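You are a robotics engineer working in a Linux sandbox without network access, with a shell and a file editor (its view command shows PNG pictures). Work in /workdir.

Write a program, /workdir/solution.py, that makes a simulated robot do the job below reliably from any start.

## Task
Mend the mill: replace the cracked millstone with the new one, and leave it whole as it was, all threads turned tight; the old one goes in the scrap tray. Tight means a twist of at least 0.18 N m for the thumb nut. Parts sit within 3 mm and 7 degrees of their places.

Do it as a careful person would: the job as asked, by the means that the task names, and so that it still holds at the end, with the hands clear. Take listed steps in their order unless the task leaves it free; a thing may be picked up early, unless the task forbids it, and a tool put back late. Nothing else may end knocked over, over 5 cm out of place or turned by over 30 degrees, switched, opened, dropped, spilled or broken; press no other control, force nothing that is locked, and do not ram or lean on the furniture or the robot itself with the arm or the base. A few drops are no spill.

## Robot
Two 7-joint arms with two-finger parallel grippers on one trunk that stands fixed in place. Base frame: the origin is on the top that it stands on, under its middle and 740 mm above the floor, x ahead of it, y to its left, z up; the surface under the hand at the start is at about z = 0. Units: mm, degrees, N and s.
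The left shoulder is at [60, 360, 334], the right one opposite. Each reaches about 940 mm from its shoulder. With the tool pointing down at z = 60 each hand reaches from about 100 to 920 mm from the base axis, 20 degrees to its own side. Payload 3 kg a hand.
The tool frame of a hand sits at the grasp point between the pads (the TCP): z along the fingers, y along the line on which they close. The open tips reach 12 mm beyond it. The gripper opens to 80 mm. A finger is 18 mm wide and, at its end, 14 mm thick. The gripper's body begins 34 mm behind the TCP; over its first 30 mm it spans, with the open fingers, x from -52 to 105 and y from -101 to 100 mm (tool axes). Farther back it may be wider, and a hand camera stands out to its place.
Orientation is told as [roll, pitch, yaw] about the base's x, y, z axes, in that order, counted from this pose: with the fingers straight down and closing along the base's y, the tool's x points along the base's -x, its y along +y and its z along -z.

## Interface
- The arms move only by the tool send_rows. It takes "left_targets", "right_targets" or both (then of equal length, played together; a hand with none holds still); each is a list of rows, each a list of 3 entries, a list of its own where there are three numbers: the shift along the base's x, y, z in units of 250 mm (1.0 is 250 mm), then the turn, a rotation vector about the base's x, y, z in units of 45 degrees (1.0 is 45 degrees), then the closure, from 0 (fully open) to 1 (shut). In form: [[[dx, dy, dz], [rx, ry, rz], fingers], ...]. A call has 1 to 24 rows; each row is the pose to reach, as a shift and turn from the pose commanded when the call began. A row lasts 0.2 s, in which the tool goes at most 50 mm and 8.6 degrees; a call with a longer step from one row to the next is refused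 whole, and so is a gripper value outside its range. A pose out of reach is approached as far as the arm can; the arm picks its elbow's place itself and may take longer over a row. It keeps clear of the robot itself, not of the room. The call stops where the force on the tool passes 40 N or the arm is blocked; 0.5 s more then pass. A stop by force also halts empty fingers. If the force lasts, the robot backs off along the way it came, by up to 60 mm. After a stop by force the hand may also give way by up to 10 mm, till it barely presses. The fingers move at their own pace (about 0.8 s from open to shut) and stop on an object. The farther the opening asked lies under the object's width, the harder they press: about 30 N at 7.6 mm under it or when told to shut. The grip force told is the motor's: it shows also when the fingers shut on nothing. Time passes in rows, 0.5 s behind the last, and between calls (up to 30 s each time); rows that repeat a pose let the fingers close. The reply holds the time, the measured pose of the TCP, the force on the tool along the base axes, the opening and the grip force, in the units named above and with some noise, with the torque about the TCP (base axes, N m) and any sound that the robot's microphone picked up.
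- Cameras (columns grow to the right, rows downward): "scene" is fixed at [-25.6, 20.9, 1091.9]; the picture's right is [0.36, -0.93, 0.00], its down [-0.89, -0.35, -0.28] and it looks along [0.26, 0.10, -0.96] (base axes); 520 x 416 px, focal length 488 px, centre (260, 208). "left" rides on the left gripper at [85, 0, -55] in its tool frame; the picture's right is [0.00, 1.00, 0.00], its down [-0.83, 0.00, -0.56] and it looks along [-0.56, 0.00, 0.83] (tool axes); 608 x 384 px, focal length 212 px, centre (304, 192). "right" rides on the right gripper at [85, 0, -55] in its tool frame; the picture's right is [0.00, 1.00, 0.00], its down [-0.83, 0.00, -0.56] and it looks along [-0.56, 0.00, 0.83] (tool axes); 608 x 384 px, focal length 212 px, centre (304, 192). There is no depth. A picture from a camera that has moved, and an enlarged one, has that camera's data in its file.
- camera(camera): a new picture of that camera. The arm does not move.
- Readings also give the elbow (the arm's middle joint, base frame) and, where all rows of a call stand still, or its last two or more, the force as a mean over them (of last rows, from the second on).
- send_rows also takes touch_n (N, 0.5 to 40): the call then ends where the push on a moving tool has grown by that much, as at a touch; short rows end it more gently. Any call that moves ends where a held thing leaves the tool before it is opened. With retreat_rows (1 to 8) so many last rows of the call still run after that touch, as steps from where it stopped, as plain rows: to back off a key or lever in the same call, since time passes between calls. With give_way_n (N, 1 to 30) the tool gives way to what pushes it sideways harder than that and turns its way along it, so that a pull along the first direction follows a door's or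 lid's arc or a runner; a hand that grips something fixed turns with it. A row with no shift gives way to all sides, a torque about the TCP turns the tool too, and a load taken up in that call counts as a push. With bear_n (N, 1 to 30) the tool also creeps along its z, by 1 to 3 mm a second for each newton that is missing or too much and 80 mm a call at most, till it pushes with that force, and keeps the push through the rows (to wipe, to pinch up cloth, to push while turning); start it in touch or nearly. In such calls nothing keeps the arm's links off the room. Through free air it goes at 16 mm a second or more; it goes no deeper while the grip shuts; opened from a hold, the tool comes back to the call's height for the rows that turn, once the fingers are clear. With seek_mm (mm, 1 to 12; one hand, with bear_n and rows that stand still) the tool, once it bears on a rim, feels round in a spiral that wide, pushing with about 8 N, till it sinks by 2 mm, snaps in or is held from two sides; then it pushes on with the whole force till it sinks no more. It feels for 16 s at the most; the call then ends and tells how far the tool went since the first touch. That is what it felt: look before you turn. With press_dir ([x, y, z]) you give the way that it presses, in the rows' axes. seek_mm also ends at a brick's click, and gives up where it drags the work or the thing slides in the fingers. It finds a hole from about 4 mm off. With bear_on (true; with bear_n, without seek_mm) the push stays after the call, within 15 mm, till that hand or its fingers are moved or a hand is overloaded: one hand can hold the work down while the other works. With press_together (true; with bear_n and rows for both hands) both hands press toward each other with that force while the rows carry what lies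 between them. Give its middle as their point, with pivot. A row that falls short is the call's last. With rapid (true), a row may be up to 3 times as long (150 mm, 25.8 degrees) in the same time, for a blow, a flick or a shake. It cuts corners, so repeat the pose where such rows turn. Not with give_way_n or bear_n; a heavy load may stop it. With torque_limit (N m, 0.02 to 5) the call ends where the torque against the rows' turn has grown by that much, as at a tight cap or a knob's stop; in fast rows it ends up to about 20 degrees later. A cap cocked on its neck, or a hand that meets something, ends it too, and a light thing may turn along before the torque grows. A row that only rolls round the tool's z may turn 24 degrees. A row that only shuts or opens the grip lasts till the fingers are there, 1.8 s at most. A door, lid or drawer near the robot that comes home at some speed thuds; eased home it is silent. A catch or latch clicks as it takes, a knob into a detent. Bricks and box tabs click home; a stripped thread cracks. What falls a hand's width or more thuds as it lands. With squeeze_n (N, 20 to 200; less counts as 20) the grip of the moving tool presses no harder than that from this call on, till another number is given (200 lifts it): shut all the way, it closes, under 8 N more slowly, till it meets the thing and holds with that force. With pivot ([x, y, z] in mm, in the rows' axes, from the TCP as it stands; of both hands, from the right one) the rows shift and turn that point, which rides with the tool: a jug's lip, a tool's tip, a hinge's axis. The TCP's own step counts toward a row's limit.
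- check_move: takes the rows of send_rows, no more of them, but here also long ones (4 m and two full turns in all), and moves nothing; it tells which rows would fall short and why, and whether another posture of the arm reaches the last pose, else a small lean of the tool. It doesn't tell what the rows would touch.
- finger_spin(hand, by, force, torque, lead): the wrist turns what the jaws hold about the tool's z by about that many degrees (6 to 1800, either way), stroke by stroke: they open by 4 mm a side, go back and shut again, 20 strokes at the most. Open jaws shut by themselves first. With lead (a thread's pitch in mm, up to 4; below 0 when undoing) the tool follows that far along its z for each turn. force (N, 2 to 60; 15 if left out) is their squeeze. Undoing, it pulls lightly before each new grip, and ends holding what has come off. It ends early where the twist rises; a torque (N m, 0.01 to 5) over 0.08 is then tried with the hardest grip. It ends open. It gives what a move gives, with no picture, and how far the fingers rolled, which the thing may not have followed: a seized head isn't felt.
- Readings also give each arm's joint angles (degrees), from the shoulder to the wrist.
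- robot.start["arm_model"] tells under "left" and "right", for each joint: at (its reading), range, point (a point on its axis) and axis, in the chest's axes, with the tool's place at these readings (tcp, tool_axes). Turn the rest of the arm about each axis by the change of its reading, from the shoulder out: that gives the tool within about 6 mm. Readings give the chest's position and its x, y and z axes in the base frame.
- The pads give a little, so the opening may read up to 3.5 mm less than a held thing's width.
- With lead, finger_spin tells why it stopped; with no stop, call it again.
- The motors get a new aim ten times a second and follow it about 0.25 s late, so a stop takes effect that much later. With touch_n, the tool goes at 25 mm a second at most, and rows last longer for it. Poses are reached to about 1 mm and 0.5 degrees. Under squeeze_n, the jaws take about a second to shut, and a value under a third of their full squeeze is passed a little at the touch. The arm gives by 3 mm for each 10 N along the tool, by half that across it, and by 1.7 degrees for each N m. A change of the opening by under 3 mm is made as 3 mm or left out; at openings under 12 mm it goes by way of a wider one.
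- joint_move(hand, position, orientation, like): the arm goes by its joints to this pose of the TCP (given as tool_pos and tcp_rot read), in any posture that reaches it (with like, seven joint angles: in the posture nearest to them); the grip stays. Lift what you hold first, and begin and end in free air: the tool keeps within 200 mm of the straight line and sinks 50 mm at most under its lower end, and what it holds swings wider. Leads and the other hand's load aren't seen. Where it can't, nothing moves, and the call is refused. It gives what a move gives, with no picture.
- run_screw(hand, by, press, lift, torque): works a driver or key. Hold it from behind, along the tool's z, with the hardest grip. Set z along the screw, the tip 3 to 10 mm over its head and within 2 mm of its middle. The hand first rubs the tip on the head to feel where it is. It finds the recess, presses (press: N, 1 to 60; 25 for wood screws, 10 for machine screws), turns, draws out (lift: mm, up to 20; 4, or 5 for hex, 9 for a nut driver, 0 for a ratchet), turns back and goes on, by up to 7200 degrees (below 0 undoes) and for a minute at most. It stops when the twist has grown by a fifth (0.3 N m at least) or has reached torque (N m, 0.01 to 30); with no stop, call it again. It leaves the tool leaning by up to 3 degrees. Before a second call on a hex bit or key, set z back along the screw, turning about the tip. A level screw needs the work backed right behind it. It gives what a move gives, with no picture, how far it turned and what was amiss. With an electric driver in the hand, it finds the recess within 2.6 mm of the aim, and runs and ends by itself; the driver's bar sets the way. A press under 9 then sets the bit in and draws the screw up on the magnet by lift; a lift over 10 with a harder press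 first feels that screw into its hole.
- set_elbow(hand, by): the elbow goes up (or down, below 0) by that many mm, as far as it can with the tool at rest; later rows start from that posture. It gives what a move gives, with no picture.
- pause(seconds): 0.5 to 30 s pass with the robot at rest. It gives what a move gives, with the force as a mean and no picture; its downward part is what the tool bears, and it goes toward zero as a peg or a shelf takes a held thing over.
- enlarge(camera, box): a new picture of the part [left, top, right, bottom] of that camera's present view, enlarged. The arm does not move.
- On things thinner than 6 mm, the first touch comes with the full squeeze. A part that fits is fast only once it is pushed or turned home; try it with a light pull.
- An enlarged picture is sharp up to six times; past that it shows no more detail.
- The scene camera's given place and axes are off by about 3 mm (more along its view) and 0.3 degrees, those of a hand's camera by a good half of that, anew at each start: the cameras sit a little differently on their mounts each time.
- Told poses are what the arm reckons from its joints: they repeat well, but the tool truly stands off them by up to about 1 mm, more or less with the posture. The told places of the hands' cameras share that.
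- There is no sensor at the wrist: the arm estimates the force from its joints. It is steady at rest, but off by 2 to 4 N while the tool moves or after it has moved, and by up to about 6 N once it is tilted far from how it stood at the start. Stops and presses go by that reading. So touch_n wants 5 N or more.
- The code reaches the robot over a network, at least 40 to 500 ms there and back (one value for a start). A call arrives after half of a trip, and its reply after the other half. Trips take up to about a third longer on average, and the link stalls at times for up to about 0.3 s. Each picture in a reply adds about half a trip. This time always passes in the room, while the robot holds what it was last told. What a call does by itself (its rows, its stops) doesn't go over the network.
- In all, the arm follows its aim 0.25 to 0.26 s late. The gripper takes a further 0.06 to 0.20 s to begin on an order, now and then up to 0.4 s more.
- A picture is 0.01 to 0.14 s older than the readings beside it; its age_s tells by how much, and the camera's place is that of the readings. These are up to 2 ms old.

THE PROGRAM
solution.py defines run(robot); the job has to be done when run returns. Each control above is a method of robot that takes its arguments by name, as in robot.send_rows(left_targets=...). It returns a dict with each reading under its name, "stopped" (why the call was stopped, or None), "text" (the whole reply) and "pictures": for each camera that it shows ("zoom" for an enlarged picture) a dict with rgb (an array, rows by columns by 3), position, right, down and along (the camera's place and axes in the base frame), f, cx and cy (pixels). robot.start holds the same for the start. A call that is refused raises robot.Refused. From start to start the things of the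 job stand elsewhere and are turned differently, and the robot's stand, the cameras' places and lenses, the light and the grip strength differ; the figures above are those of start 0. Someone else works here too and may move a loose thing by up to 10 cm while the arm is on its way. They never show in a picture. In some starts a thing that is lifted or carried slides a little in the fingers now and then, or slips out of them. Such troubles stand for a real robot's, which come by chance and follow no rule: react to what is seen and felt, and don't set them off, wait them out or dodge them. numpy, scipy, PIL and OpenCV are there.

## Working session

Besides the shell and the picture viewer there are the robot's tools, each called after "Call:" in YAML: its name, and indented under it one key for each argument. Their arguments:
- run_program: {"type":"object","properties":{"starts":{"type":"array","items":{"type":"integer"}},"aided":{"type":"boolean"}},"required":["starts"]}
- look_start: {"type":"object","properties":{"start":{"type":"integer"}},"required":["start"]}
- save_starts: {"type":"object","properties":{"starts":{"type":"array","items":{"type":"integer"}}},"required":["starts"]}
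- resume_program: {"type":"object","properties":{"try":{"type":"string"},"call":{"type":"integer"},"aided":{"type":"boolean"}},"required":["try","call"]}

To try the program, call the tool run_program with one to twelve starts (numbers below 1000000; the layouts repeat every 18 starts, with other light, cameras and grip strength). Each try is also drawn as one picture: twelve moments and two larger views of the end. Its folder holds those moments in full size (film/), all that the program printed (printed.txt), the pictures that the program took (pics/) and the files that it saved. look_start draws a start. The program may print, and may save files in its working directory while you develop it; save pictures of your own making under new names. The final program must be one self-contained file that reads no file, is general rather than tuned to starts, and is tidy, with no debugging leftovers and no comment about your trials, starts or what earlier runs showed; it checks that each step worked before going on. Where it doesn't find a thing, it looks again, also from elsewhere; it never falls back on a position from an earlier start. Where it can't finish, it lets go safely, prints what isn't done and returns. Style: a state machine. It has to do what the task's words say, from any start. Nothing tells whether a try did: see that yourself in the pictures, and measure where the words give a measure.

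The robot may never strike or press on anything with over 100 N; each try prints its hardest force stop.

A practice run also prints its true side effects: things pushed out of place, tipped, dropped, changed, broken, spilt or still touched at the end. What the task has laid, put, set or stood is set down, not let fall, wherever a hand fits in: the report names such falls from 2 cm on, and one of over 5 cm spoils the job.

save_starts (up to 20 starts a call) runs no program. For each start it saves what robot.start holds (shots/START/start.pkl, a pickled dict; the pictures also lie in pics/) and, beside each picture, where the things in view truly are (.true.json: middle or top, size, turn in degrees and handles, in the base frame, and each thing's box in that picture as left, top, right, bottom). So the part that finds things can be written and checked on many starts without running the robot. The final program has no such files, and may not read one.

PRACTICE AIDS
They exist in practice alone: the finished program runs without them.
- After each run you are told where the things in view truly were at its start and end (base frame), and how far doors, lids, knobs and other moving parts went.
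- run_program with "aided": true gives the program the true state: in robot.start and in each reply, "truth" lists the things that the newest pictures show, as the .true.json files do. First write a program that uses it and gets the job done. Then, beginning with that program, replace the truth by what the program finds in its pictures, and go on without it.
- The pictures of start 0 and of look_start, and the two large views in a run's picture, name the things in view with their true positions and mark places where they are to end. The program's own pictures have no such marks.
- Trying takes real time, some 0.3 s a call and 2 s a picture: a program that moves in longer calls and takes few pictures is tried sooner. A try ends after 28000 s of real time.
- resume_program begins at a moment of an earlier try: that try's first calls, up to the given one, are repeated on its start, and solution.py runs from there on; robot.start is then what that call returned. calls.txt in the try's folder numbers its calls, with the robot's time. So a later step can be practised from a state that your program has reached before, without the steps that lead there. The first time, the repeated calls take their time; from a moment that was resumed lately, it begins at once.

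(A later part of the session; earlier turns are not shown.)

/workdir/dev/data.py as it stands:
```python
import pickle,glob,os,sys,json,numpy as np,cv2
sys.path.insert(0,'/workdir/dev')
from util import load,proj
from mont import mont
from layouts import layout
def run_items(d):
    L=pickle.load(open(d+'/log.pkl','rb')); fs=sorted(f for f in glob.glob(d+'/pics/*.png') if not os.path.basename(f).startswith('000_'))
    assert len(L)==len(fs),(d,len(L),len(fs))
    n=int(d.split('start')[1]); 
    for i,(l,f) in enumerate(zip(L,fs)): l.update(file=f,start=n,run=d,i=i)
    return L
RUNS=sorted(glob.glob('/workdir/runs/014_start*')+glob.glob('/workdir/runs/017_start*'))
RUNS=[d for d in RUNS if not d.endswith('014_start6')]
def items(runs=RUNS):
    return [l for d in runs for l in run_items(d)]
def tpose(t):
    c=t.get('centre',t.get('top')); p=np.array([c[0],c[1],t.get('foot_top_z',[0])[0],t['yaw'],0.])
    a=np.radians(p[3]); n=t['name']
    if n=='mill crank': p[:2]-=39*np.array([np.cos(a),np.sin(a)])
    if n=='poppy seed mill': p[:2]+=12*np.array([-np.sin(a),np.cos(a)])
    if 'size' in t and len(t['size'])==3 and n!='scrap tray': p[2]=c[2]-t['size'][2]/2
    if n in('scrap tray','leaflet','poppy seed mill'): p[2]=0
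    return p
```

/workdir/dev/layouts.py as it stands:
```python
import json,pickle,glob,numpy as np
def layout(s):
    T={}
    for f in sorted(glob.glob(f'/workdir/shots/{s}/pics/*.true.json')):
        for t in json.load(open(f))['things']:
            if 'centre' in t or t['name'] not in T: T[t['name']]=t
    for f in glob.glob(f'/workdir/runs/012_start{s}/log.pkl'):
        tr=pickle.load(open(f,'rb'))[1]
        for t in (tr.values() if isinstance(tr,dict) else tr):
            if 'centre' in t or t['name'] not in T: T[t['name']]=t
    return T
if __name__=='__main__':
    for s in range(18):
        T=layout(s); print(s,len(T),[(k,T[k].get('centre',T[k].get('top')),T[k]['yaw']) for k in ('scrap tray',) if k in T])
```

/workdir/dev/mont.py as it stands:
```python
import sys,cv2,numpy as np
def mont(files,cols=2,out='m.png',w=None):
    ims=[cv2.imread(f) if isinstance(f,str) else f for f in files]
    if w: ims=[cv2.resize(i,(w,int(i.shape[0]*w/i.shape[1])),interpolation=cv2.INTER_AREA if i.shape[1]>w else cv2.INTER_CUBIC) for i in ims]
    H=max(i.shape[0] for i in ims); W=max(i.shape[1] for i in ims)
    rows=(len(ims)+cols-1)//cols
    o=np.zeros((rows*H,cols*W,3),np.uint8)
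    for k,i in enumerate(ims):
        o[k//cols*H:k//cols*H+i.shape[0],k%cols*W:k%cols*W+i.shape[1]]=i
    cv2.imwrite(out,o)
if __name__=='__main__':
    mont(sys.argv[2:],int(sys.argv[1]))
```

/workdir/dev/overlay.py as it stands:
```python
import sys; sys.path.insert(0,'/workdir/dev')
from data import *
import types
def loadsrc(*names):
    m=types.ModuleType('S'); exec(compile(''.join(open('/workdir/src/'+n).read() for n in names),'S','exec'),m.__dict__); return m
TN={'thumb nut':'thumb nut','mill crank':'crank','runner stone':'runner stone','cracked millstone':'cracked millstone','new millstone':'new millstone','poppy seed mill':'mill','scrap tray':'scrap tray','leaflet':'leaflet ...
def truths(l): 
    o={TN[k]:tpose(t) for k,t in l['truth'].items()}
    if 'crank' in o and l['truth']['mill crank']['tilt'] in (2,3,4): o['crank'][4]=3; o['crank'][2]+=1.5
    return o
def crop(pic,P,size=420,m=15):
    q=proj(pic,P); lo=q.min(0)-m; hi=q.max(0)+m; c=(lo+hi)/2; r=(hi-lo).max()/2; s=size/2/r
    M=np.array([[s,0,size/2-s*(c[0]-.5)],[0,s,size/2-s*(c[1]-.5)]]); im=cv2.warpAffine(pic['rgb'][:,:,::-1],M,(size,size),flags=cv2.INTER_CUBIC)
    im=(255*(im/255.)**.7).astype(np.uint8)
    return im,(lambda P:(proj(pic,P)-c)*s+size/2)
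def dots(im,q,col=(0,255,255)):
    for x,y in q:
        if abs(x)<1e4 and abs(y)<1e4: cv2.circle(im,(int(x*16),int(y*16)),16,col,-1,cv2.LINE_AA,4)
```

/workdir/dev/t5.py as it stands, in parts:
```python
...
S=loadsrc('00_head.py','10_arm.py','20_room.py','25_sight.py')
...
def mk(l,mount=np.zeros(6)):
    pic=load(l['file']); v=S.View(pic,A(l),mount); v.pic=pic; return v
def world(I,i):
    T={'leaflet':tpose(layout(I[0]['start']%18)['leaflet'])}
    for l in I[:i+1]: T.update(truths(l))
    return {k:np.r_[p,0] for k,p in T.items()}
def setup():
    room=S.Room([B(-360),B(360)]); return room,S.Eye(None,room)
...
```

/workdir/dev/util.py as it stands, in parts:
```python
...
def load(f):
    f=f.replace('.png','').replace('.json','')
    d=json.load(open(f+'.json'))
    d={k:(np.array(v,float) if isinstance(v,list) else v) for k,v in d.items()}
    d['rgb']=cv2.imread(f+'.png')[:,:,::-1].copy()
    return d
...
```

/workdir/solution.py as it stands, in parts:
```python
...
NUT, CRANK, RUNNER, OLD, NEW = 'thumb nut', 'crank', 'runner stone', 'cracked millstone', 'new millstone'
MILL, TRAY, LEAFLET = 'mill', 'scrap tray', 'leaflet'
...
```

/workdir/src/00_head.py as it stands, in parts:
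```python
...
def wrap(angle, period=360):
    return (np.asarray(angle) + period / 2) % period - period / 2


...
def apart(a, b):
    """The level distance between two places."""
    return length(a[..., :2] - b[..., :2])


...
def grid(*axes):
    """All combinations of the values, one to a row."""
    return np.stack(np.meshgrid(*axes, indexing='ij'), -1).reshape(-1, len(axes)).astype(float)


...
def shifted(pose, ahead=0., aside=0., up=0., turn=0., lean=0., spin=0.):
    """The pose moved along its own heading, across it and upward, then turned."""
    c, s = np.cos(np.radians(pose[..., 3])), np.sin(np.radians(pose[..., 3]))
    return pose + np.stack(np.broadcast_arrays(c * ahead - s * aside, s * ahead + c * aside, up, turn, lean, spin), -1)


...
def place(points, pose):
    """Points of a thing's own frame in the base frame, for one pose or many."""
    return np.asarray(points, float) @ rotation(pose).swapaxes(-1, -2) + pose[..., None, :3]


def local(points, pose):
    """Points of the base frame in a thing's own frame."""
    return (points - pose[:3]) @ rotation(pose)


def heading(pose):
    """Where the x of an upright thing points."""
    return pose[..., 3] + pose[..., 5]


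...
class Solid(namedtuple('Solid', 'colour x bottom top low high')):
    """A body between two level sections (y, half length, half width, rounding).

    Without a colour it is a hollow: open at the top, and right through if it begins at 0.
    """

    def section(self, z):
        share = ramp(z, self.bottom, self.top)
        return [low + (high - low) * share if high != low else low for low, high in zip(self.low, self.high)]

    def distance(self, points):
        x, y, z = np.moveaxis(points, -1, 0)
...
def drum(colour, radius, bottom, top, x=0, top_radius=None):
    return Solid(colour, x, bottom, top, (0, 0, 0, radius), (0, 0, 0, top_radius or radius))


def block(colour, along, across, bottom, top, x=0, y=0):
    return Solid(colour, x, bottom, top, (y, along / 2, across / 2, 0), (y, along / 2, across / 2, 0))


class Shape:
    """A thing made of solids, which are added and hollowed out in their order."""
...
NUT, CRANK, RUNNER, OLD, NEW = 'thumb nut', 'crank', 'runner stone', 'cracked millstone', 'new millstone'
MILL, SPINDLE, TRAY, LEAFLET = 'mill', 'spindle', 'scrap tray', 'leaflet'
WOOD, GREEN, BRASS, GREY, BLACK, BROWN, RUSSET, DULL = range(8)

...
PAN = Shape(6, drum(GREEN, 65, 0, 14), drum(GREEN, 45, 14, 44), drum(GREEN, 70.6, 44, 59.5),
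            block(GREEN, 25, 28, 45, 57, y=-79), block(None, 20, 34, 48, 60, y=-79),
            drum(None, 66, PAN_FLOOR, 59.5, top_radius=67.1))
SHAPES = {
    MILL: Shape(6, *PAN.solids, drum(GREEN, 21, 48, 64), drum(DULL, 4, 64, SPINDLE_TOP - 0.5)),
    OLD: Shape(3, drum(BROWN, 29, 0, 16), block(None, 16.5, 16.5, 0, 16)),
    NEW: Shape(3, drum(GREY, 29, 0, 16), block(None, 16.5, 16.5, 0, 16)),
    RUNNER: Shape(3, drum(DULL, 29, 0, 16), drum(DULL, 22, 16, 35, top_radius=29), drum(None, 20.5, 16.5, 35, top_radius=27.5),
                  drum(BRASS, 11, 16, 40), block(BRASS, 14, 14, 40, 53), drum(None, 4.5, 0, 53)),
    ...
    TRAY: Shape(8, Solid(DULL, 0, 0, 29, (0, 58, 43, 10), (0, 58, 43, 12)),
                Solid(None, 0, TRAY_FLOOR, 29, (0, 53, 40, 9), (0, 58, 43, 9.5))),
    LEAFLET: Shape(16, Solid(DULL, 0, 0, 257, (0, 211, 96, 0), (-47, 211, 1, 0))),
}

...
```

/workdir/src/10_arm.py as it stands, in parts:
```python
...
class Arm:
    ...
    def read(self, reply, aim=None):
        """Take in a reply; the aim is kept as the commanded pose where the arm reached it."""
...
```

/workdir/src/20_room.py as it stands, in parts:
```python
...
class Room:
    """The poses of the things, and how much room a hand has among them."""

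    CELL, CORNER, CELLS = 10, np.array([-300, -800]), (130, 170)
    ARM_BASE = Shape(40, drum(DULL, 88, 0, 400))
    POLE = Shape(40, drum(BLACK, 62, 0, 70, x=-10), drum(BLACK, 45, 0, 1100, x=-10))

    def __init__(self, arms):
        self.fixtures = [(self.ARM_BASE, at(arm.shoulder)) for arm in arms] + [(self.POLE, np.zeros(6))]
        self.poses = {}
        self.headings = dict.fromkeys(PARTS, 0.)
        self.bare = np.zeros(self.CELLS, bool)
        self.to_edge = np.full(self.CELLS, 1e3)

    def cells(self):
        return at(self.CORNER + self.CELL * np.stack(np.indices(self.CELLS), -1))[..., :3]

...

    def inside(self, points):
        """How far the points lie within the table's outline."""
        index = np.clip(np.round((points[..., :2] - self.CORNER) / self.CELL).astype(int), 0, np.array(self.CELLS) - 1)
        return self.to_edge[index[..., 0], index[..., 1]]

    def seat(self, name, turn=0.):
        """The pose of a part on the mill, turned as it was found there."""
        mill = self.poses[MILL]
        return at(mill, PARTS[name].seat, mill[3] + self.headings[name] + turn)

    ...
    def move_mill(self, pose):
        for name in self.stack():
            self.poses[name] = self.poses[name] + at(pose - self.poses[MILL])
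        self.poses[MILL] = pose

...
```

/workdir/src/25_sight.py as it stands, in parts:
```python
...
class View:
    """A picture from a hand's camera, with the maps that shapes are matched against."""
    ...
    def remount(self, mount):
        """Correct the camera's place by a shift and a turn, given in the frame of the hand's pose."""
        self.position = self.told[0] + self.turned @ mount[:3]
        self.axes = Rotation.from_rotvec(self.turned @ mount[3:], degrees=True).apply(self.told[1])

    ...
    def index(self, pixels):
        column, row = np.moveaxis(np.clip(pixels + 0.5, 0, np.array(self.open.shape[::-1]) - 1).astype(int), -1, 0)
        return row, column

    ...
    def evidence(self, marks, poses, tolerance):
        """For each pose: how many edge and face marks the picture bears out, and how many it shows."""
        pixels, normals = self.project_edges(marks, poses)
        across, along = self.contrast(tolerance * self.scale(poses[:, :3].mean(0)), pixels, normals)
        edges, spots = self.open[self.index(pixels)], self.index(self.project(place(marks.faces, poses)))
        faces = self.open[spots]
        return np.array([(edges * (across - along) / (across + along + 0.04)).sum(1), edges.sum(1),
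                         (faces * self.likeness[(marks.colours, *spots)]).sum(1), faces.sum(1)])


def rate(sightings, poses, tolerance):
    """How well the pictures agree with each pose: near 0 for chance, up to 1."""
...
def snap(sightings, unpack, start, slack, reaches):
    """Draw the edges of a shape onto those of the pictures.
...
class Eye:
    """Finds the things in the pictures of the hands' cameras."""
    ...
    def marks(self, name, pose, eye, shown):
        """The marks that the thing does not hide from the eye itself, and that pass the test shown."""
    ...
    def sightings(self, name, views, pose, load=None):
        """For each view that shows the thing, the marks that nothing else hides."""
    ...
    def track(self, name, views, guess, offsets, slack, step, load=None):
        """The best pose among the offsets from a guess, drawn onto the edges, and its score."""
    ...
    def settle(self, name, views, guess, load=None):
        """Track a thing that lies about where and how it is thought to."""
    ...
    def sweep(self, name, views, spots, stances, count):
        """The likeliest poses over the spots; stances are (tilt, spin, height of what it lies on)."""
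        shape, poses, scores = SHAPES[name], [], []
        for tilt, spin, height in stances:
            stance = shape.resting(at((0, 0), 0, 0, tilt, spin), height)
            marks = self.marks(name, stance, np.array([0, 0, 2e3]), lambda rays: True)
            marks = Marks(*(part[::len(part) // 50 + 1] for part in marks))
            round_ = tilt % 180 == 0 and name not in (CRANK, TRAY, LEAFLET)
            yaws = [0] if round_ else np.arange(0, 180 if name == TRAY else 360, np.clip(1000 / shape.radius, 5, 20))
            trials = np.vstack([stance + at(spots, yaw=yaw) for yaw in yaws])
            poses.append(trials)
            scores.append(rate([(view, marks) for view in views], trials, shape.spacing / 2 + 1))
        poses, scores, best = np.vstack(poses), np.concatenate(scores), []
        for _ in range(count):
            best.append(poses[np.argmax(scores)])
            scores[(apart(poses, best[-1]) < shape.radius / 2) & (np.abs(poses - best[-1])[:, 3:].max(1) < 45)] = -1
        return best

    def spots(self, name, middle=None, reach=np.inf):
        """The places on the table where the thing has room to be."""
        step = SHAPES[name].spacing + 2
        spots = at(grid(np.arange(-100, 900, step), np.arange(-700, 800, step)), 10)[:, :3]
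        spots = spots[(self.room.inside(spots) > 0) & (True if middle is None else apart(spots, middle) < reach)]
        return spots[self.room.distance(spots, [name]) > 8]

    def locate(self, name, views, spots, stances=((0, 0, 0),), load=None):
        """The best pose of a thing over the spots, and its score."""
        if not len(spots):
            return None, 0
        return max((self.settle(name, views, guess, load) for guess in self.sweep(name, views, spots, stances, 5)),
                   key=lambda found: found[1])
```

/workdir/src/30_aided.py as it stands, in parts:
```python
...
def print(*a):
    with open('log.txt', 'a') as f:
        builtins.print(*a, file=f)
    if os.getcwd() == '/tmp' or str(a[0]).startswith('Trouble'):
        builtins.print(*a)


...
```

View /workdir/m.png

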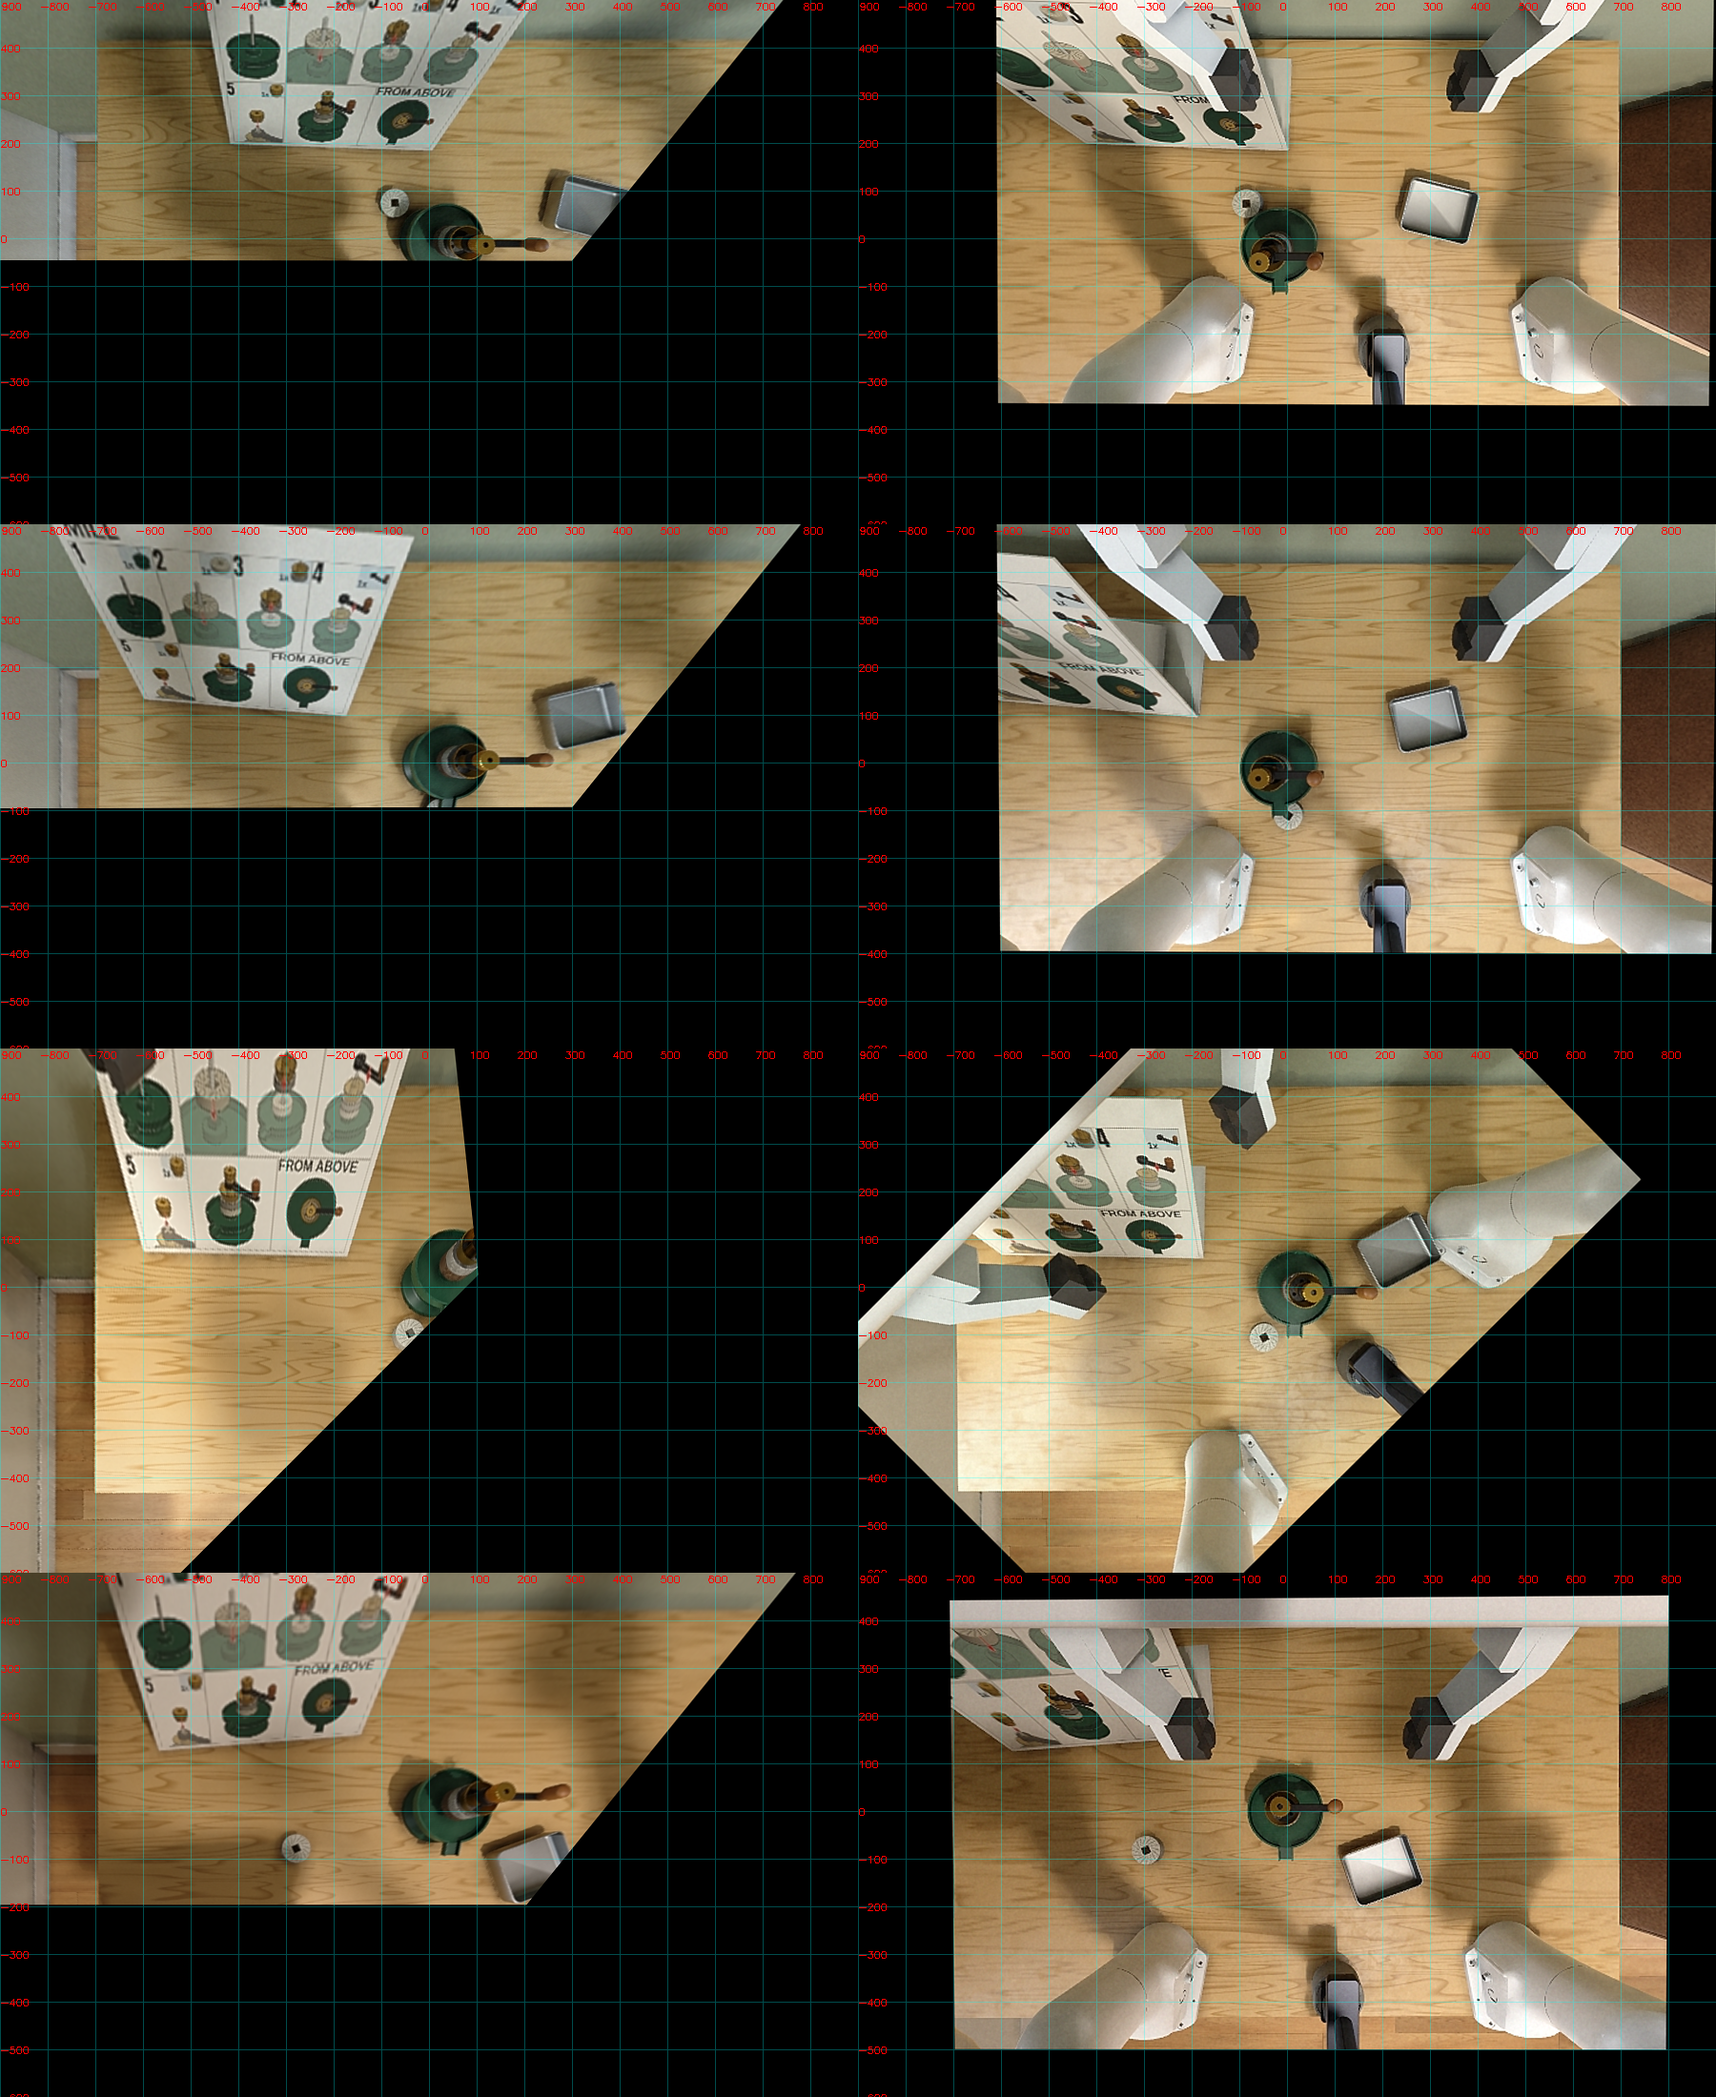

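```bash
cd /workdir; cat > dev/dbg1.py <<'E'
from t5 import *
D=[]
for d in RUNS[4:12]:
    I=run_items(d); T=world(I,len(I)); D.append(([mk(l) for l in I[:3]],T['leaflet']))
room,eye=setup()
for y in (50,54,58,62,66):
    row=[]
    for z in (249,253,257,261,265):
        S.SHAPES['leaflet']=S.Shape(16,S.Solid(S.DULL,0,0,z,(0,211,96,0),(y,211,1,0)))
        row.append(np.mean([S.rate(eye.sightings('leaflet',V,p),p[None],3)[0] for V,p in D]))
    print(y,np.round(np.array(row)*100))
E
cd dev; python dbg1.py
```

```text
50 [28. 29. 32. 36. 47.]
54 [27. 29. 33. 43. 55.]
58 [28. 31. 39. 51. 51.]
62 [31. 39. 50. 52. 42.]
66 [38. 47. 52. 45. 38.]
```

```bash
cd /workdir; python - <<'E'
import re
p='src/00_head.py'; s=open(p).read()
s=s.replace("MILL, SPINDLE, TRAY, LEAFLET = 'mill', 'spindle', 'scrap tray', 'leaflet'","MILL, SPINDLE, TRAY, LEAFLET, TABLE = 'mill', 'spindle', 'scrap tray', 'leaflet', 'table'")
s=s.replace("    LEAFLET: Shape(16, Solid(DULL, 0, 0, 257, (0, 211, 96, 0), (-47, 211, 1, 0))),\n","    LEAFLET: Shape(16, Solid(DULL, 0, 0, 264, (0, 211, 96, 0), (55, 211, 1, 0))),\n    TABLE: Shape(24, block(WOOD, 1400, 850, 0, 0.1)),\n")
open(p,'w').write(s)
p='src/20_room.py'; s=open(p).read()
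a=s.index("    def cells(self):"); b=s.index("    def seat(self")
s=s[:a]+'''    def inside(self, points):
        """How far the points lie within the table's outline, beyond which there may be a wall."""
        if self.table is None:
            return np.full(points.shape[:-1], 1e3)
        return np.min(SHAPES[TABLE].hull[:, :2].max(0) - np.abs(local(points, self.table)[..., :2]), -1)

'''+s[b:]
s=s.replace("""        self.bare = np.zeros(self.CELLS, bool)
        self.to_edge = np.full(self.CELLS, 1e3)
""","").replace("        self.poses = {}\n","        self.table, self.poses = None, {}\n").replace("    CELL, CORNER, CELLS = 10, np.array([-300, -800]), (130, 170)\n","")
open(p,'w').write(s)
p='src/25_sight.py'; s=open(p).read()
s=s.replace("name not in (CRANK, TRAY, LEAFLET)","name not in (CRANK, TRAY, LEAFLET, TABLE)").replace("180 if name == TRAY else 360","180 if name in (TRAY, TABLE) else 360")
s=s.replace("part[::len(part) // 50 + 1]","part[::len(part) // 60 + 1]")
open(p,'w').write(s)
E
cat > dev/t5.py <<'E'
import sys; sys.path.insert(0,'/workdir/dev')
from overlay import *
import time
np.set_printoptions(precision=1,suppress=True,linewidth=200)
S=loadsrc('00_head.py','10_arm.py','20_room.py','25_sight.py')
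class A:
    def __init__(s,l): s.turned=l['turned']; s.pose=np.r_[l['pose'],0][:6]; s.width=l['width']; s.hand=l['hand']
class B:
    def __init__(s,y): s.shoulder=np.array([60,y,334.])
def mk(l,mount=np.zeros(6)):
    pic=load(l['file']); v=S.View(pic,A(l),mount); v.pic=pic; return v
def world(I,i):
    T={'leaflet':tpose(layout(I[0]['start']%18)['leaflet'])}
    for l in I[:i+1]: T.update(truths(l))
    return {k:np.r_[p,0] for k,p in T.items()}
def setup():
    room=S.Room([B(-360),B(360)]); return room,S.Eye(None,room)
if __name__=='__main__':
    ims=[]
    for d in RUNS[int(sys.argv[1])::2]:
        I=run_items(d); T=world(I,len(I)); T.update(world(I,5)); room,eye=setup(); V=[mk(l) for l in I[:3]]; t=time.time(); out=[]
        T['table']=S.shifted(T['mill'],0,-5)
        for name in ('table','mill','leaflet','scrap tray','new millstone'):
            sp=eye.spots(name); c=[eye.settle(name,V,g) for g in eye.sweep(name,V,sp,[(0,0,0)],5)]
            p,s=max(c,key=lambda c:c[1]); e=p-T[name]
            if name=='table': room.table=p
            else: room.poses[name]=p
            other=max([b for a,b in c if S.apart(a,p)>30],default=0)
            out.append(f"{name[:4]} {s:.2f}/{other:.2f} {S.apart(p,T[name]):.0f} {S.wrap(S.heading(e),{'scrap tray':180,'table':180,'new millstone':90}.get(name,360)):.0f}")
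        print(d[-11:],' | '.join(out),round(time.time()-t,1),flush=True)
E
cd dev; export OMP_NUM_THREADS=1 OPENBLAS_NUM_THREADS=1; (python t5.py 0 > /tmp/a.txt 2>&1 &  python t5.py 1 > /tmp/b.txt 2>&1; wait); cat /tmp/a.txt /tmp/b.txt
```

```text
Traceback (most recent call last):
  File "/workdir/dev/t5.py", line 5, in <module>
    S=loadsrc('00_head.py','10_arm.py','20_room.py','25_sight.py')
  File "/workdir/dev/overlay.py", line 5, in loadsrc
    m=types.ModuleType('S'); exec(compile(''.join(open('/workdir/src/'+n).read() for n in names),'S','exec'),m.__dict__); return m
                             ~~~~^^^^^^^^^^^^^^^^^^^^^^^^^^^^^^^^^^^^^^^^^^^^^^^^^^^^^^^^^^^^^^^^^^^^^^^^^^^^^^^^^^^^^^^
  File "S", line 222, in <module>
  File "S", line 156, in __init__
ValueError: need at least one array to concatenate
Traceback (most recent call last):
  File "/workdir/dev/t5.py", line 5, in <module>
    S=loadsrc('00_head.py','10_arm.py','20_room.py','25_sight.py')
  File "/workdir/dev/overlay.py", line 5, in loadsrc
    m=types.ModuleType('S'); exec(compile(''.join(open('/workdir/src/'+n).read() for n in names),'S','exec'),m.__dict__); return m
                             ~~~~^^^^^^^^^^^^^^^^^^^^^^^^^^^^^^^^^^^^^^^^^^^^^^^^^^^^^^^^^^^^^^^^^^^^^^^^^^^^^^^^^^^^^^^
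  File "S", line 222, in <module>
  File "S", line 156, in __init__
ValueError: need at least one array to concatenate
```

```bash
cd /workdir; python - <<'E'
p='src/00_head.py'; s=open(p).read()
s=s.replace("WOOD, GREEN, BRASS, GREY, BLACK, BROWN, RUSSET, DULL = range(8)","HOLLOW, WOOD, GREEN, BRASS, GREY, BLACK, BROWN, RUSSET, DULL = range(9)")
s=s.replace("block(None,","block(HOLLOW,").replace("drum(None,","drum(HOLLOW,").replace("Solid(None,","Solid(HOLLOW,")
s=s.replace("Without a colour it is a hollow: open at the top, and right through if it begins at 0.","A HOLLOW one is open at the top, and goes right through if it begins at 0.")
open(p,'w').write(s)
p='src/25_sight.py'; s=open(p).read()
s=s.replace("self.likeness[(marks.colours, *spots)]","self.likeness[(marks.colours - WOOD, *spots)]")
open(p,'w').write(s)
E
cd dev; export OMP_NUM_THREADS=1 OPENBLAS_NUM_THREADS=1; (python t5.py 0 > /tmp/a.txt 2>&1 &  python t5.py 1 > /tmp/b.txt 2>&1; wait); cat /tmp/a.txt /tmp/b.txt
```

```text
/014_start1 tabl 0.41/0.35 1 0 | mill 0.36/0.13 1 94 | leaf 0.56/0.32 2 1 | scra 0.62/0.00 2 -0 | new  0.55/0.15 1 -6 24.1
014_start14 tabl 0.45/0.43 393 -90 | mill 0.34/0.11 2 94 | leaf 0.08/0.03 565 -80 | scra 0.68/0.00 3 -0 | new  0.11/0.09 817 -43 17.1
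/014_start8 tabl 0.46/0.45 385 -90 | mill 0.33/0.13 1 96 | leaf 0.23/0.11 227 -1 | scra 0.64/0.00 4 -0 | new  0.27/0.18 2 9 16.5
017_start20 tabl 0.43/0.33 3 -0 | mill 0.40/0.13 3 84 | leaf 0.58/0.24 2 -0 | scra 0.51/0.00 3 -1 | new  0.55/0.01 3 3 20.9
017_start23 tabl 0.33/0.27 1 0 | mill 0.36/0.14 2 109 | leaf 0.56/0.13 2 -0 | scra 0.57/0.00 6 -0 | new  0.61/0.08 1 -5 22.8
017_start25 tabl 0.40/0.35 2 0 | mill 0.39/0.11 1 84 | leaf 0.35/0.16 4 0 | scra 0.52/0.00 2 -0 | new  0.38/0.06 2 5 21.4
017_start27 tabl 0.37/0.24 4 -0 | mill 0.40/0.10 2 90 | leaf 0.58/0.34 3 0 | scra 0.61/0.00 0 0 | new  0.51/0.10 3 -1 21.5
017_start31 tabl 0.36/0.21 1 0 | mill 0.40/0.14 1 117 | leaf 0.56/0.34 1 0 | scra 0.55/0.14 3 -0 | new  0.56/0.18 1 -2 19.3
017_start35 tabl 0.34/0.30 4 0 | mill 0.40/0.14 2 92 | leaf 0.53/0.38 3 -0 | scra 0.68/0.00 3 -1 | new  0.66/0.09 3 1 22.7
014_start11 tabl 0.45/0.29 3 0 | mill 0.44/0.13 3 141 | leaf 0.47/0.28 1 -0 | scra 0.66/0.40 2 0 | new  0.46/0.00 2 1 20.6
/014_start3 tabl 0.40/0.30 2 0 | mill 0.36/0.12 2 121 | leaf 0.56/0.28 1 -0 | scra 0.60/0.00 4 -0 | new  0.56/0.06 1 10 21.8
017_start18 tabl 0.36/0.36 1 0 | mill 0.38/0.15 3 108 | leaf 0.60/0.41 2 1 | scra 0.54/0.13 2 -0 | new  0.55/0.00 4 -2 22.8
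017_start22 tabl 0.34/0.25 3 0 | mill 0.39/0.11 1 91 | leaf 0.58/0.31 2 1 | scra 0.50/0.08 1 1 | new  0.57/0.21 1 0 22.9
017_start24 tabl 0.37/0.33 2 0 | mill 0.39/0.14 0 87 | leaf 0.57/0.38 1 0 | scra 0.67/0.00 2 -0 | new  0.59/0.00 0 1 19.3
017_start26 tabl 0.47/0.46 2 0 | mill 0.33/0.13 1 75 | leaf 0.66/0.43 3 0 | scra 0.62/0.00 1 0 | new  0.34/0.33 557 -28 19.6
017_start29 tabl 0.41/0.39 690 89 | mill 0.42/0.12 0 135 | leaf 0.12/0.12 186 -4 | scra 0.15/0.00 143 -3 | new  0.57/0.00 2 -4 12.8
017_start33 tabl 0.58/0.45 4 0 | mill 0.38/0.13 1 103 | leaf 0.58/0.41 2 1 | scra 0.61/0.00 3 1 | new  0.45/0.11 2 -4 21.4
```

```bash
cd /workdir; grep -h "in hand" runs/017_*/log.txt | awk '{s=$0; gsub(/[\[\]]/," "); n=NF; a=$(n-5);b=$(n-4);c=$(n-3); if (a*a+b*b+c*c>5 || $(n-1)>4) print s}' | head -50; python - <<'E'
import sys; sys.path.insert(0,'dev')
from data import *
import collections
print(collections.Counter((l['tag'],l['held']) for l in items()))
l=run_items(RUNS[6])[12]; print({k:v for k,v in l.items() if k!='truth'}); print(l['truth']['mill crank'])
E
```

```text
   in hand seated crank [1.4 0.  2.2] 0.0 3 29.3
   in hand carried crank [ 1.9 -0.3  3.9] 0.8 6 29.3
   in hand carried new millstone [0.5 0.5 2.6] 0.1 0 56.6
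   in hand carried runner stone [0.3 0.4 2.2] 0.0 1 13.8
   in hand seated crank [1.6 0.2 1.8] 0.2 3 29.5
   in hand seated crank [ 1.9 -0.2  1.8] 0.1 3 29.2
   in hand lifted crank [ 1.7 -0.2  1.5] 0.1 3 29.2
   in hand seated crank [1.  0.3 2.1] -0.7 3 29.4
   in hand seated crank [ 1.4 -0.2  1.9] 0.0 3 29.3
   in hand seated crank [1.5 0.1 2.1] -0.1 3 29.2
   in hand carried runner stone [ 0.2 -0.3  3.9] -0.2 0 13.8
   in hand seated crank [ 1.7 -0.3  2.4] 0.0 3 29.4
   in hand carried runner stone [-0.5  0.5  6. ] -0.1 0 13.6
Counter({('find thumb nut', None): 92, ('find crank', None): 77, ('find runner stone', None): 67, ('find mill', None): 51, ('find new millstone', None): 47, ('survey', None): 34, ('find cracked millstone', None): 32, ('trouble', None): 32, ('lifted thumb nut', 'thumb nut'): 28, ('seated crank', 'crank'): 28, ('carried runner stone', 'runner stone'): 28, ('carried thumb nut', 'thumb nut'): 27, ('lifted crank', 'crank'): 27, ('carried crank', 'crank'): 27, ('seated runner stone', 'runner stone'): 27, ('lifted runner stone', 'runner stone'): 27, ('search', None): 18, ('left', None): 17, ('seated cracked millstone', 'cracked millstone'): 17, ('lifted cracked millstone', 'cracked millstone'): 16, ('carried new millstone', 'new millstone'): 15, ('find scrap tray', 'cracked millstone'): 14, ('lifted new millstone', 'new millstone'): 14, ('find mill', 'new millstone'): 12, ('find mill', 'runner stone'): 12, ('wide thumb nut', None): 12, ('seated new millstone', 'new millstone'): 11, ('find mill', 'crank'): 11, ('wide crank', None): 11, ('find mill', 'thumb nut'): 10, ('seated thumb nut', 'thumb nut'): 10, ('wide runner stone', None): 10, ('end', None): 9, ('wide new millstone', None): 9, ('trouble', 'crank'): 2, ('carried cracked millstone', 'cracked millstone'):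 1, ('trouble', 'cracked millstone'): 1, ('trouble', 'thumb nut'): 1})
{'tag': 'lifted crank', 'hand': 'right', 'pose': array([310.3       , 149.1       , 200.5       ,  90.39930187,
        -0.40000061]), 'turned': array([[-0.00698109, -0.99997419, -0.00169655],
       [ 0.99995126, -0.00696907, -0.00699326],
       [ 0.00698126, -0.00174529,  0.99997411]]), 'width': 29.4, 'held': 'crank', 'grip': (np.float64(0.0), 0, 14.5, np.int64(180), 0), 'mounted': ['cracked millstone', 'runner stone'], 'time': None, 'file': '/workdir/runs/017_start20/pics/104_zoom.png', 'start': 20, 'run': '/workdir/runs/017_start20', 'i': 12}
{'name': 'mill crank', 'centre': [310.0, 110.0, 206.0], 'size': [108.0, 30.0, 44.0], 'yaw': -90.0, 'tilt': 3, 'foot_top_z': [181.0, 231.0]}
```

```bash
cd /workdir; cat >> src/25_sight.py <<'E'

    def calibrate(self, hand, views):
        """Fit the mill's pose and the seat of the hand's camera to close views from several sides."""
        mill, sightings = self.room.poses[MILL], []
        for name in (MILL, RUNNER, NUT):
            pose = self.room.poses[name]
            for view, marks in self.sightings(name, views, pose):
                points, ahead = (local(place(points, pose), mill) for points in (marks.points, marks.points + marks.runs))
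                sightings.append((view, marks._replace(points=points, runs=ahead - points)))

        def unpack(figures):
            for view in views:
                view.remount(figures[3:])
            return mill + at(figures, yaw=figures[2])

        figures = snap(sightings, unpack, np.zeros(9), np.array([10, 10, 10, 2, 2, 2, 0.2, 0.2, 0.2]), (4, 3, 2, 1.5, 1, 1))
        self.mounts[hand] = figures[3:]
        self.room.move_mill(unpack(figures))

    def in_fingers(self, name, view, guess):
        """Track a held part, which may have slid or swung between the pads."""
        shifts, leans = np.arange(-10, 10.1, 1.25), np.arange(-24, 25, 4)
        return self.track(name, [view], guess, grid(shifts, [0], shifts, [0], leans, [0]), [6, 0.5, 6, 0.01, 6, 3], 1.25)
E
cat > dev/t6.py <<'E'
from t5 import *
import pickle
C={}
for d in RUNS[int(sys.argv[1])::2]:
    I=run_items(d); T=world(I,5); room,eye=setup(); V=[mk(l) for l in I[:3]]; t=time.time()
    mill,s=eye.locate('mill',V,eye.spots('mill'))
    yaws=S.grid([0],[0],[0],range(-180,180,4),[0],[0])
    room.poses['mill']=mill
    for k in ('cracked millstone','runner stone','thumb nut'): room.poses[k]=room.seat(k)
    crank,s1=eye.track('crank',V,room.seat('crank'),yaws,[3,3,1,200,.01,.01],3)
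    room.poses['crank']=crank
    Z=[mk(l) for l in I[3:6]]
    m2,s2=eye.track('mill',V,mill,yaws,[5,5,.01,200,.01,.01],3)
    m3,s3=eye.track('mill',Z,mill,yaws,[5,5,.01,200,.01,.01],3)
    room.move_mill(m3); room.poses['runner stone'][3]=crank[3]
    eye.calibrate('right',Z)
    f=lambda e:np.r_[e[:3],S.wrap(e[3])]
    print(d[-11:],f(crank-T['crank']),round(s1,2),f(m2-T['mill']),round(s2,2),f(m3-T['mill']),round(s3,2),f(room.poses['mill']-T['mill']),eye.mounts['right'],round(time.time()-t),flush=True)
    C[d]=(room.poses['mill'],eye.mounts['right'])
pickle.dump(C,open(f'/workdir/dev/cal{sys.argv[1]}.pkl','wb'))
E
cat > dev/par.sh <<'E'
#!/bin/sh
cd /workdir/dev; export OMP_NUM_THREADS=1 OPENBLAS_NUM_THREADS=1
s=$1; shift
python $s 0 "$@" > /tmp/a.txt 2>&1 &
python $s 1 "$@" > /tmp/b.txt 2>&1
wait; cat /tmp/a.txt /tmp/b.txt
E
chmod +x dev/par.sh; dev/par.sh t6.py
```

```text
/014_start1 [-0.9  1.4  2.1  0. ] 0.45 [ 0.2 -0.2  3.  93.7] 0.55 [-0.8  1.4  3.  91.1] 0.44 [-0.3  0.4  3.  91.3] [ 0.2 -1.2 -1.6  0.1 -0.1 -0. ] 5
014_start14 [-1.1 -2.2  0.3  0.2] 0.44 [-0.1 -1.9  0.2 93. ] 0.54 [-0.1  0.9  0.2 96.1] 0.42 [-0.8 -0.4  0.2 94.3] [ 0.9  0.8 -2.1  0.1  0.2 -0.1] 5
/014_start8 [ 1.   0.8  2.4 -0.1] 0.34 [-0.5  0.6  0.8 95.3] 0.51 [ 1.   1.7  0.8 -0.2] 0.45 [-0.5 -0.   0.8 -0.4] [-1.5 -1.3  2.3 -0.1  0.2  0.1] 5
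017_start20 [ 2.4 -0.2  2.4 -0.6] 0.39 [ 2.8 -1.6  2.  -0.9] 0.64 [ 1.4 -0.3  2.  75.3] 0.38 [ 0.   0.6  2.  74.7] [-1.6  2.   1.2 -0.   0.1 -0.2] 4
017_start23 [2.1 0.8 0.4 0.2] 0.4 [  0.8   1.3   2.3 105.6] 0.53 [  1.3  -0.3   2.3 105.8] 0.38 [  0.8  -0.3   2.3 107. ] [-1.1 -0.9  2.4 -0.   0.  -0.3] 4
017_start25 [ 0.2 -1.   0.8 -0.4] 0.36 [ 0.1 -0.9  2.6 84.2] 0.5 [ 0.3 -0.7  2.6 92.6] 0.44 [ 0.2 -0.3  2.6 93. ] [ 0.4  0.2  2.7 -0.1  0.  -0.1] 4
017_start27 [-1.3 -1.5 -0.1  0.3] 0.45 [-1.3 -1.7  3.1 97.2] 0.56 [ 0.  -0.9  3.  95.3] 0.4 [ 0.1 -0.3  3.  94.7] [-0.2  0.4  1.8  0.1 -0.1 -0.4] 5
017_start31 [ 0.2 -0.7  1.3 -0.3] 0.4 [ 0.8 -1.   1.9 96.6] 0.54 [  0.8  -0.9   1.9 116. ] 0.46 [  0.7  -0.2   1.9 117. ] [ 0.2  0.7  2.7  0.   0.1 -0.1] 5
017_start35 [-2.4 -0.5  1.7 -0.2] 0.4 [-1.9 -1.5  1.8 -0.5] 0.63 [-1.  -1.1  1.8 90.6] 0.46 [-0.7 -0.5  1.8 90.6] [-0.4 -0.1  1.8  0.  -0.2 -0.1] 4
014_start11 [-2.3 -2.2 -0.3  0.7] 0.44 [ -0.6  -3.    0.4 135.3] 0.61 [ -1.   -0.4   0.4 143.9] 0.44 [ -1.   -0.6   0.4 145.5] [ 0.2  0.3  0.1  0.1  0.3 -0.1] 4
/014_start3 [ 1.2 -1.7 -0.9 -0.7] 0.43 [ 1.3 -1.9 -1.1  1.1] 0.58 [  0.5  -2.6  -1.1 118.5] 0.36 [  0.   -1.3  -1.1 119.7] [ 0.1  1.1  0.   0.   0.2 -0.1] 5
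017_start18 [-1.3 -1.1  1.4 -0.4] 0.46 [ -1.3  -2.4   2.1 107.7] 0.57 [  0.3  -2.3   2.1 103.5] 0.45 [  0.1  -1.    2.1 103.6] [ 0.4  1.2  1.7 -0.2 -0.1 -0.1] 4
017_start22 [ 1.3 -2.3 -0.6 -1.4] 0.41 [ 0.7 -0.9 -0.3 96.1] 0.56 [ 1.  -2.  -0.3 92.2] 0.45 [ 0.4 -0.5 -0.3 92.8] [ 2.4 -0.2  1.7  0.   0.2  0.1] 5
017_start24 [-0.9  0.4  0.2  0.7] 0.42 [ 0.3  0.4  1.  86.6] 0.59 [-0.7  0.2  1.  88.9] 0.48 [-0.3  0.4  1.  88.9] [-0.5  0.3  1.1 -0.1 -0.  -0.3] 5
017_start26 [-2.1  0.8 -0.  -0.5] 0.31 [-1.7 -0.5  3.3 72.5] 0.5 [ 0.1 -2.2  3.3 72.4] 0.41 [ 0.2 -0.2  3.3 73.1] [ 1.7  0.4 -0.  -0.2 -0.2 -0.1] 4
017_start29 [-2.6 -0.6 -0.2  0.2] 0.4 [ -0.3  -0.    0.9 126.8] 0.57 [ -0.7   0.1   0.9 131.2] 0.49 [ -0.8  -0.2   0.9 131.3] [ 0.3  0.1 -0.4 -0.1  0.2  0.2] 4
017_start33 [ 0.7  0.2  1.8 -0.5] 0.43 [  0.9  -0.9   2.8 103.2] 0.56 [  0.5   0.3   2.8 103.3] 0.53 [  0.4   0.2   2.8 103.4] [ 0.3 -0.  -0.6 -0.  -0.   0.1] 4
```

```bash
cd /workdir; python - <<'E'
import sys; sys.path.insert(0,'dev')
from data import *
I=run_items('/workdir/runs/017_start35')
for l in I: print(l['i'],l['tag'],l['held'],end='; ')
mont([I[i]['file'] for i in (3,4,5,7,12,17,20,22,23,24,27,28,30,31,33,34)],4,'m.png',w=456)
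E
```

```text
0 left None; 1 survey None; 2 survey None; 3 find mill None; 4 find mill None; 5 find mill None; 6 find thumb nut None; 7 lifted thumb nut thumb nut; 8 carried thumb nut thumb nut; 9 find thumb nut None; 10 find crank None; 11 seated crank crank; 12 lifted crank crank; 13 carried crank crank; 14 find crank None; 15 find runner stone None; 16 seated runner stone runner stone; 17 lifted runner stone runner stone; 18 carried runner stone runner stone; 19 find runner stone None; 20 find cracked millstone None; 21 seated cracked millstone cracked millstone; 22 lifted cracked millstone cracked millstone; 23 find scrap tray cracked millstone; 24 find cracked millstone None; 25 wide new millstone None; 26 find new millstone None; 27 find new millstone None; 28 lifted new millstone new millstone; 29 carried new millstone new millstone; 30 find mill new millstone; 31 seated new millstone new millstone; 32 find new millstone None; 33 wide runner stone None; 34 find runner stone None; 35 find runner stone None; 36 lifted runner stone runner stone; 37 carried runner stone runner stone; 38 find mill runner stone; 39 carried runner stone runner stone; 40 find mill runner stone; 41 seated runner stone runner stone; 42 find runner stone None; 43 wide crank None; 44 find crank None; 45 find crank None; 46 lifted crank crank; 47 carried crank crank; 48 find mill crank; 49 seated crank crank; 50 find crank None; 51 wide thumb nut None; 52 find thumb nut None; 53 find thumb nut None; 54 lifted thumb nut thumb nut; 55 carried thumb nut thumb nut; 56 find mill thumb nut; 57 seated thumb nut thumb nut; 58 find thumb nut None; 59 find thumb nut None; 60 find thumb nut None; 61 end None; 
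```

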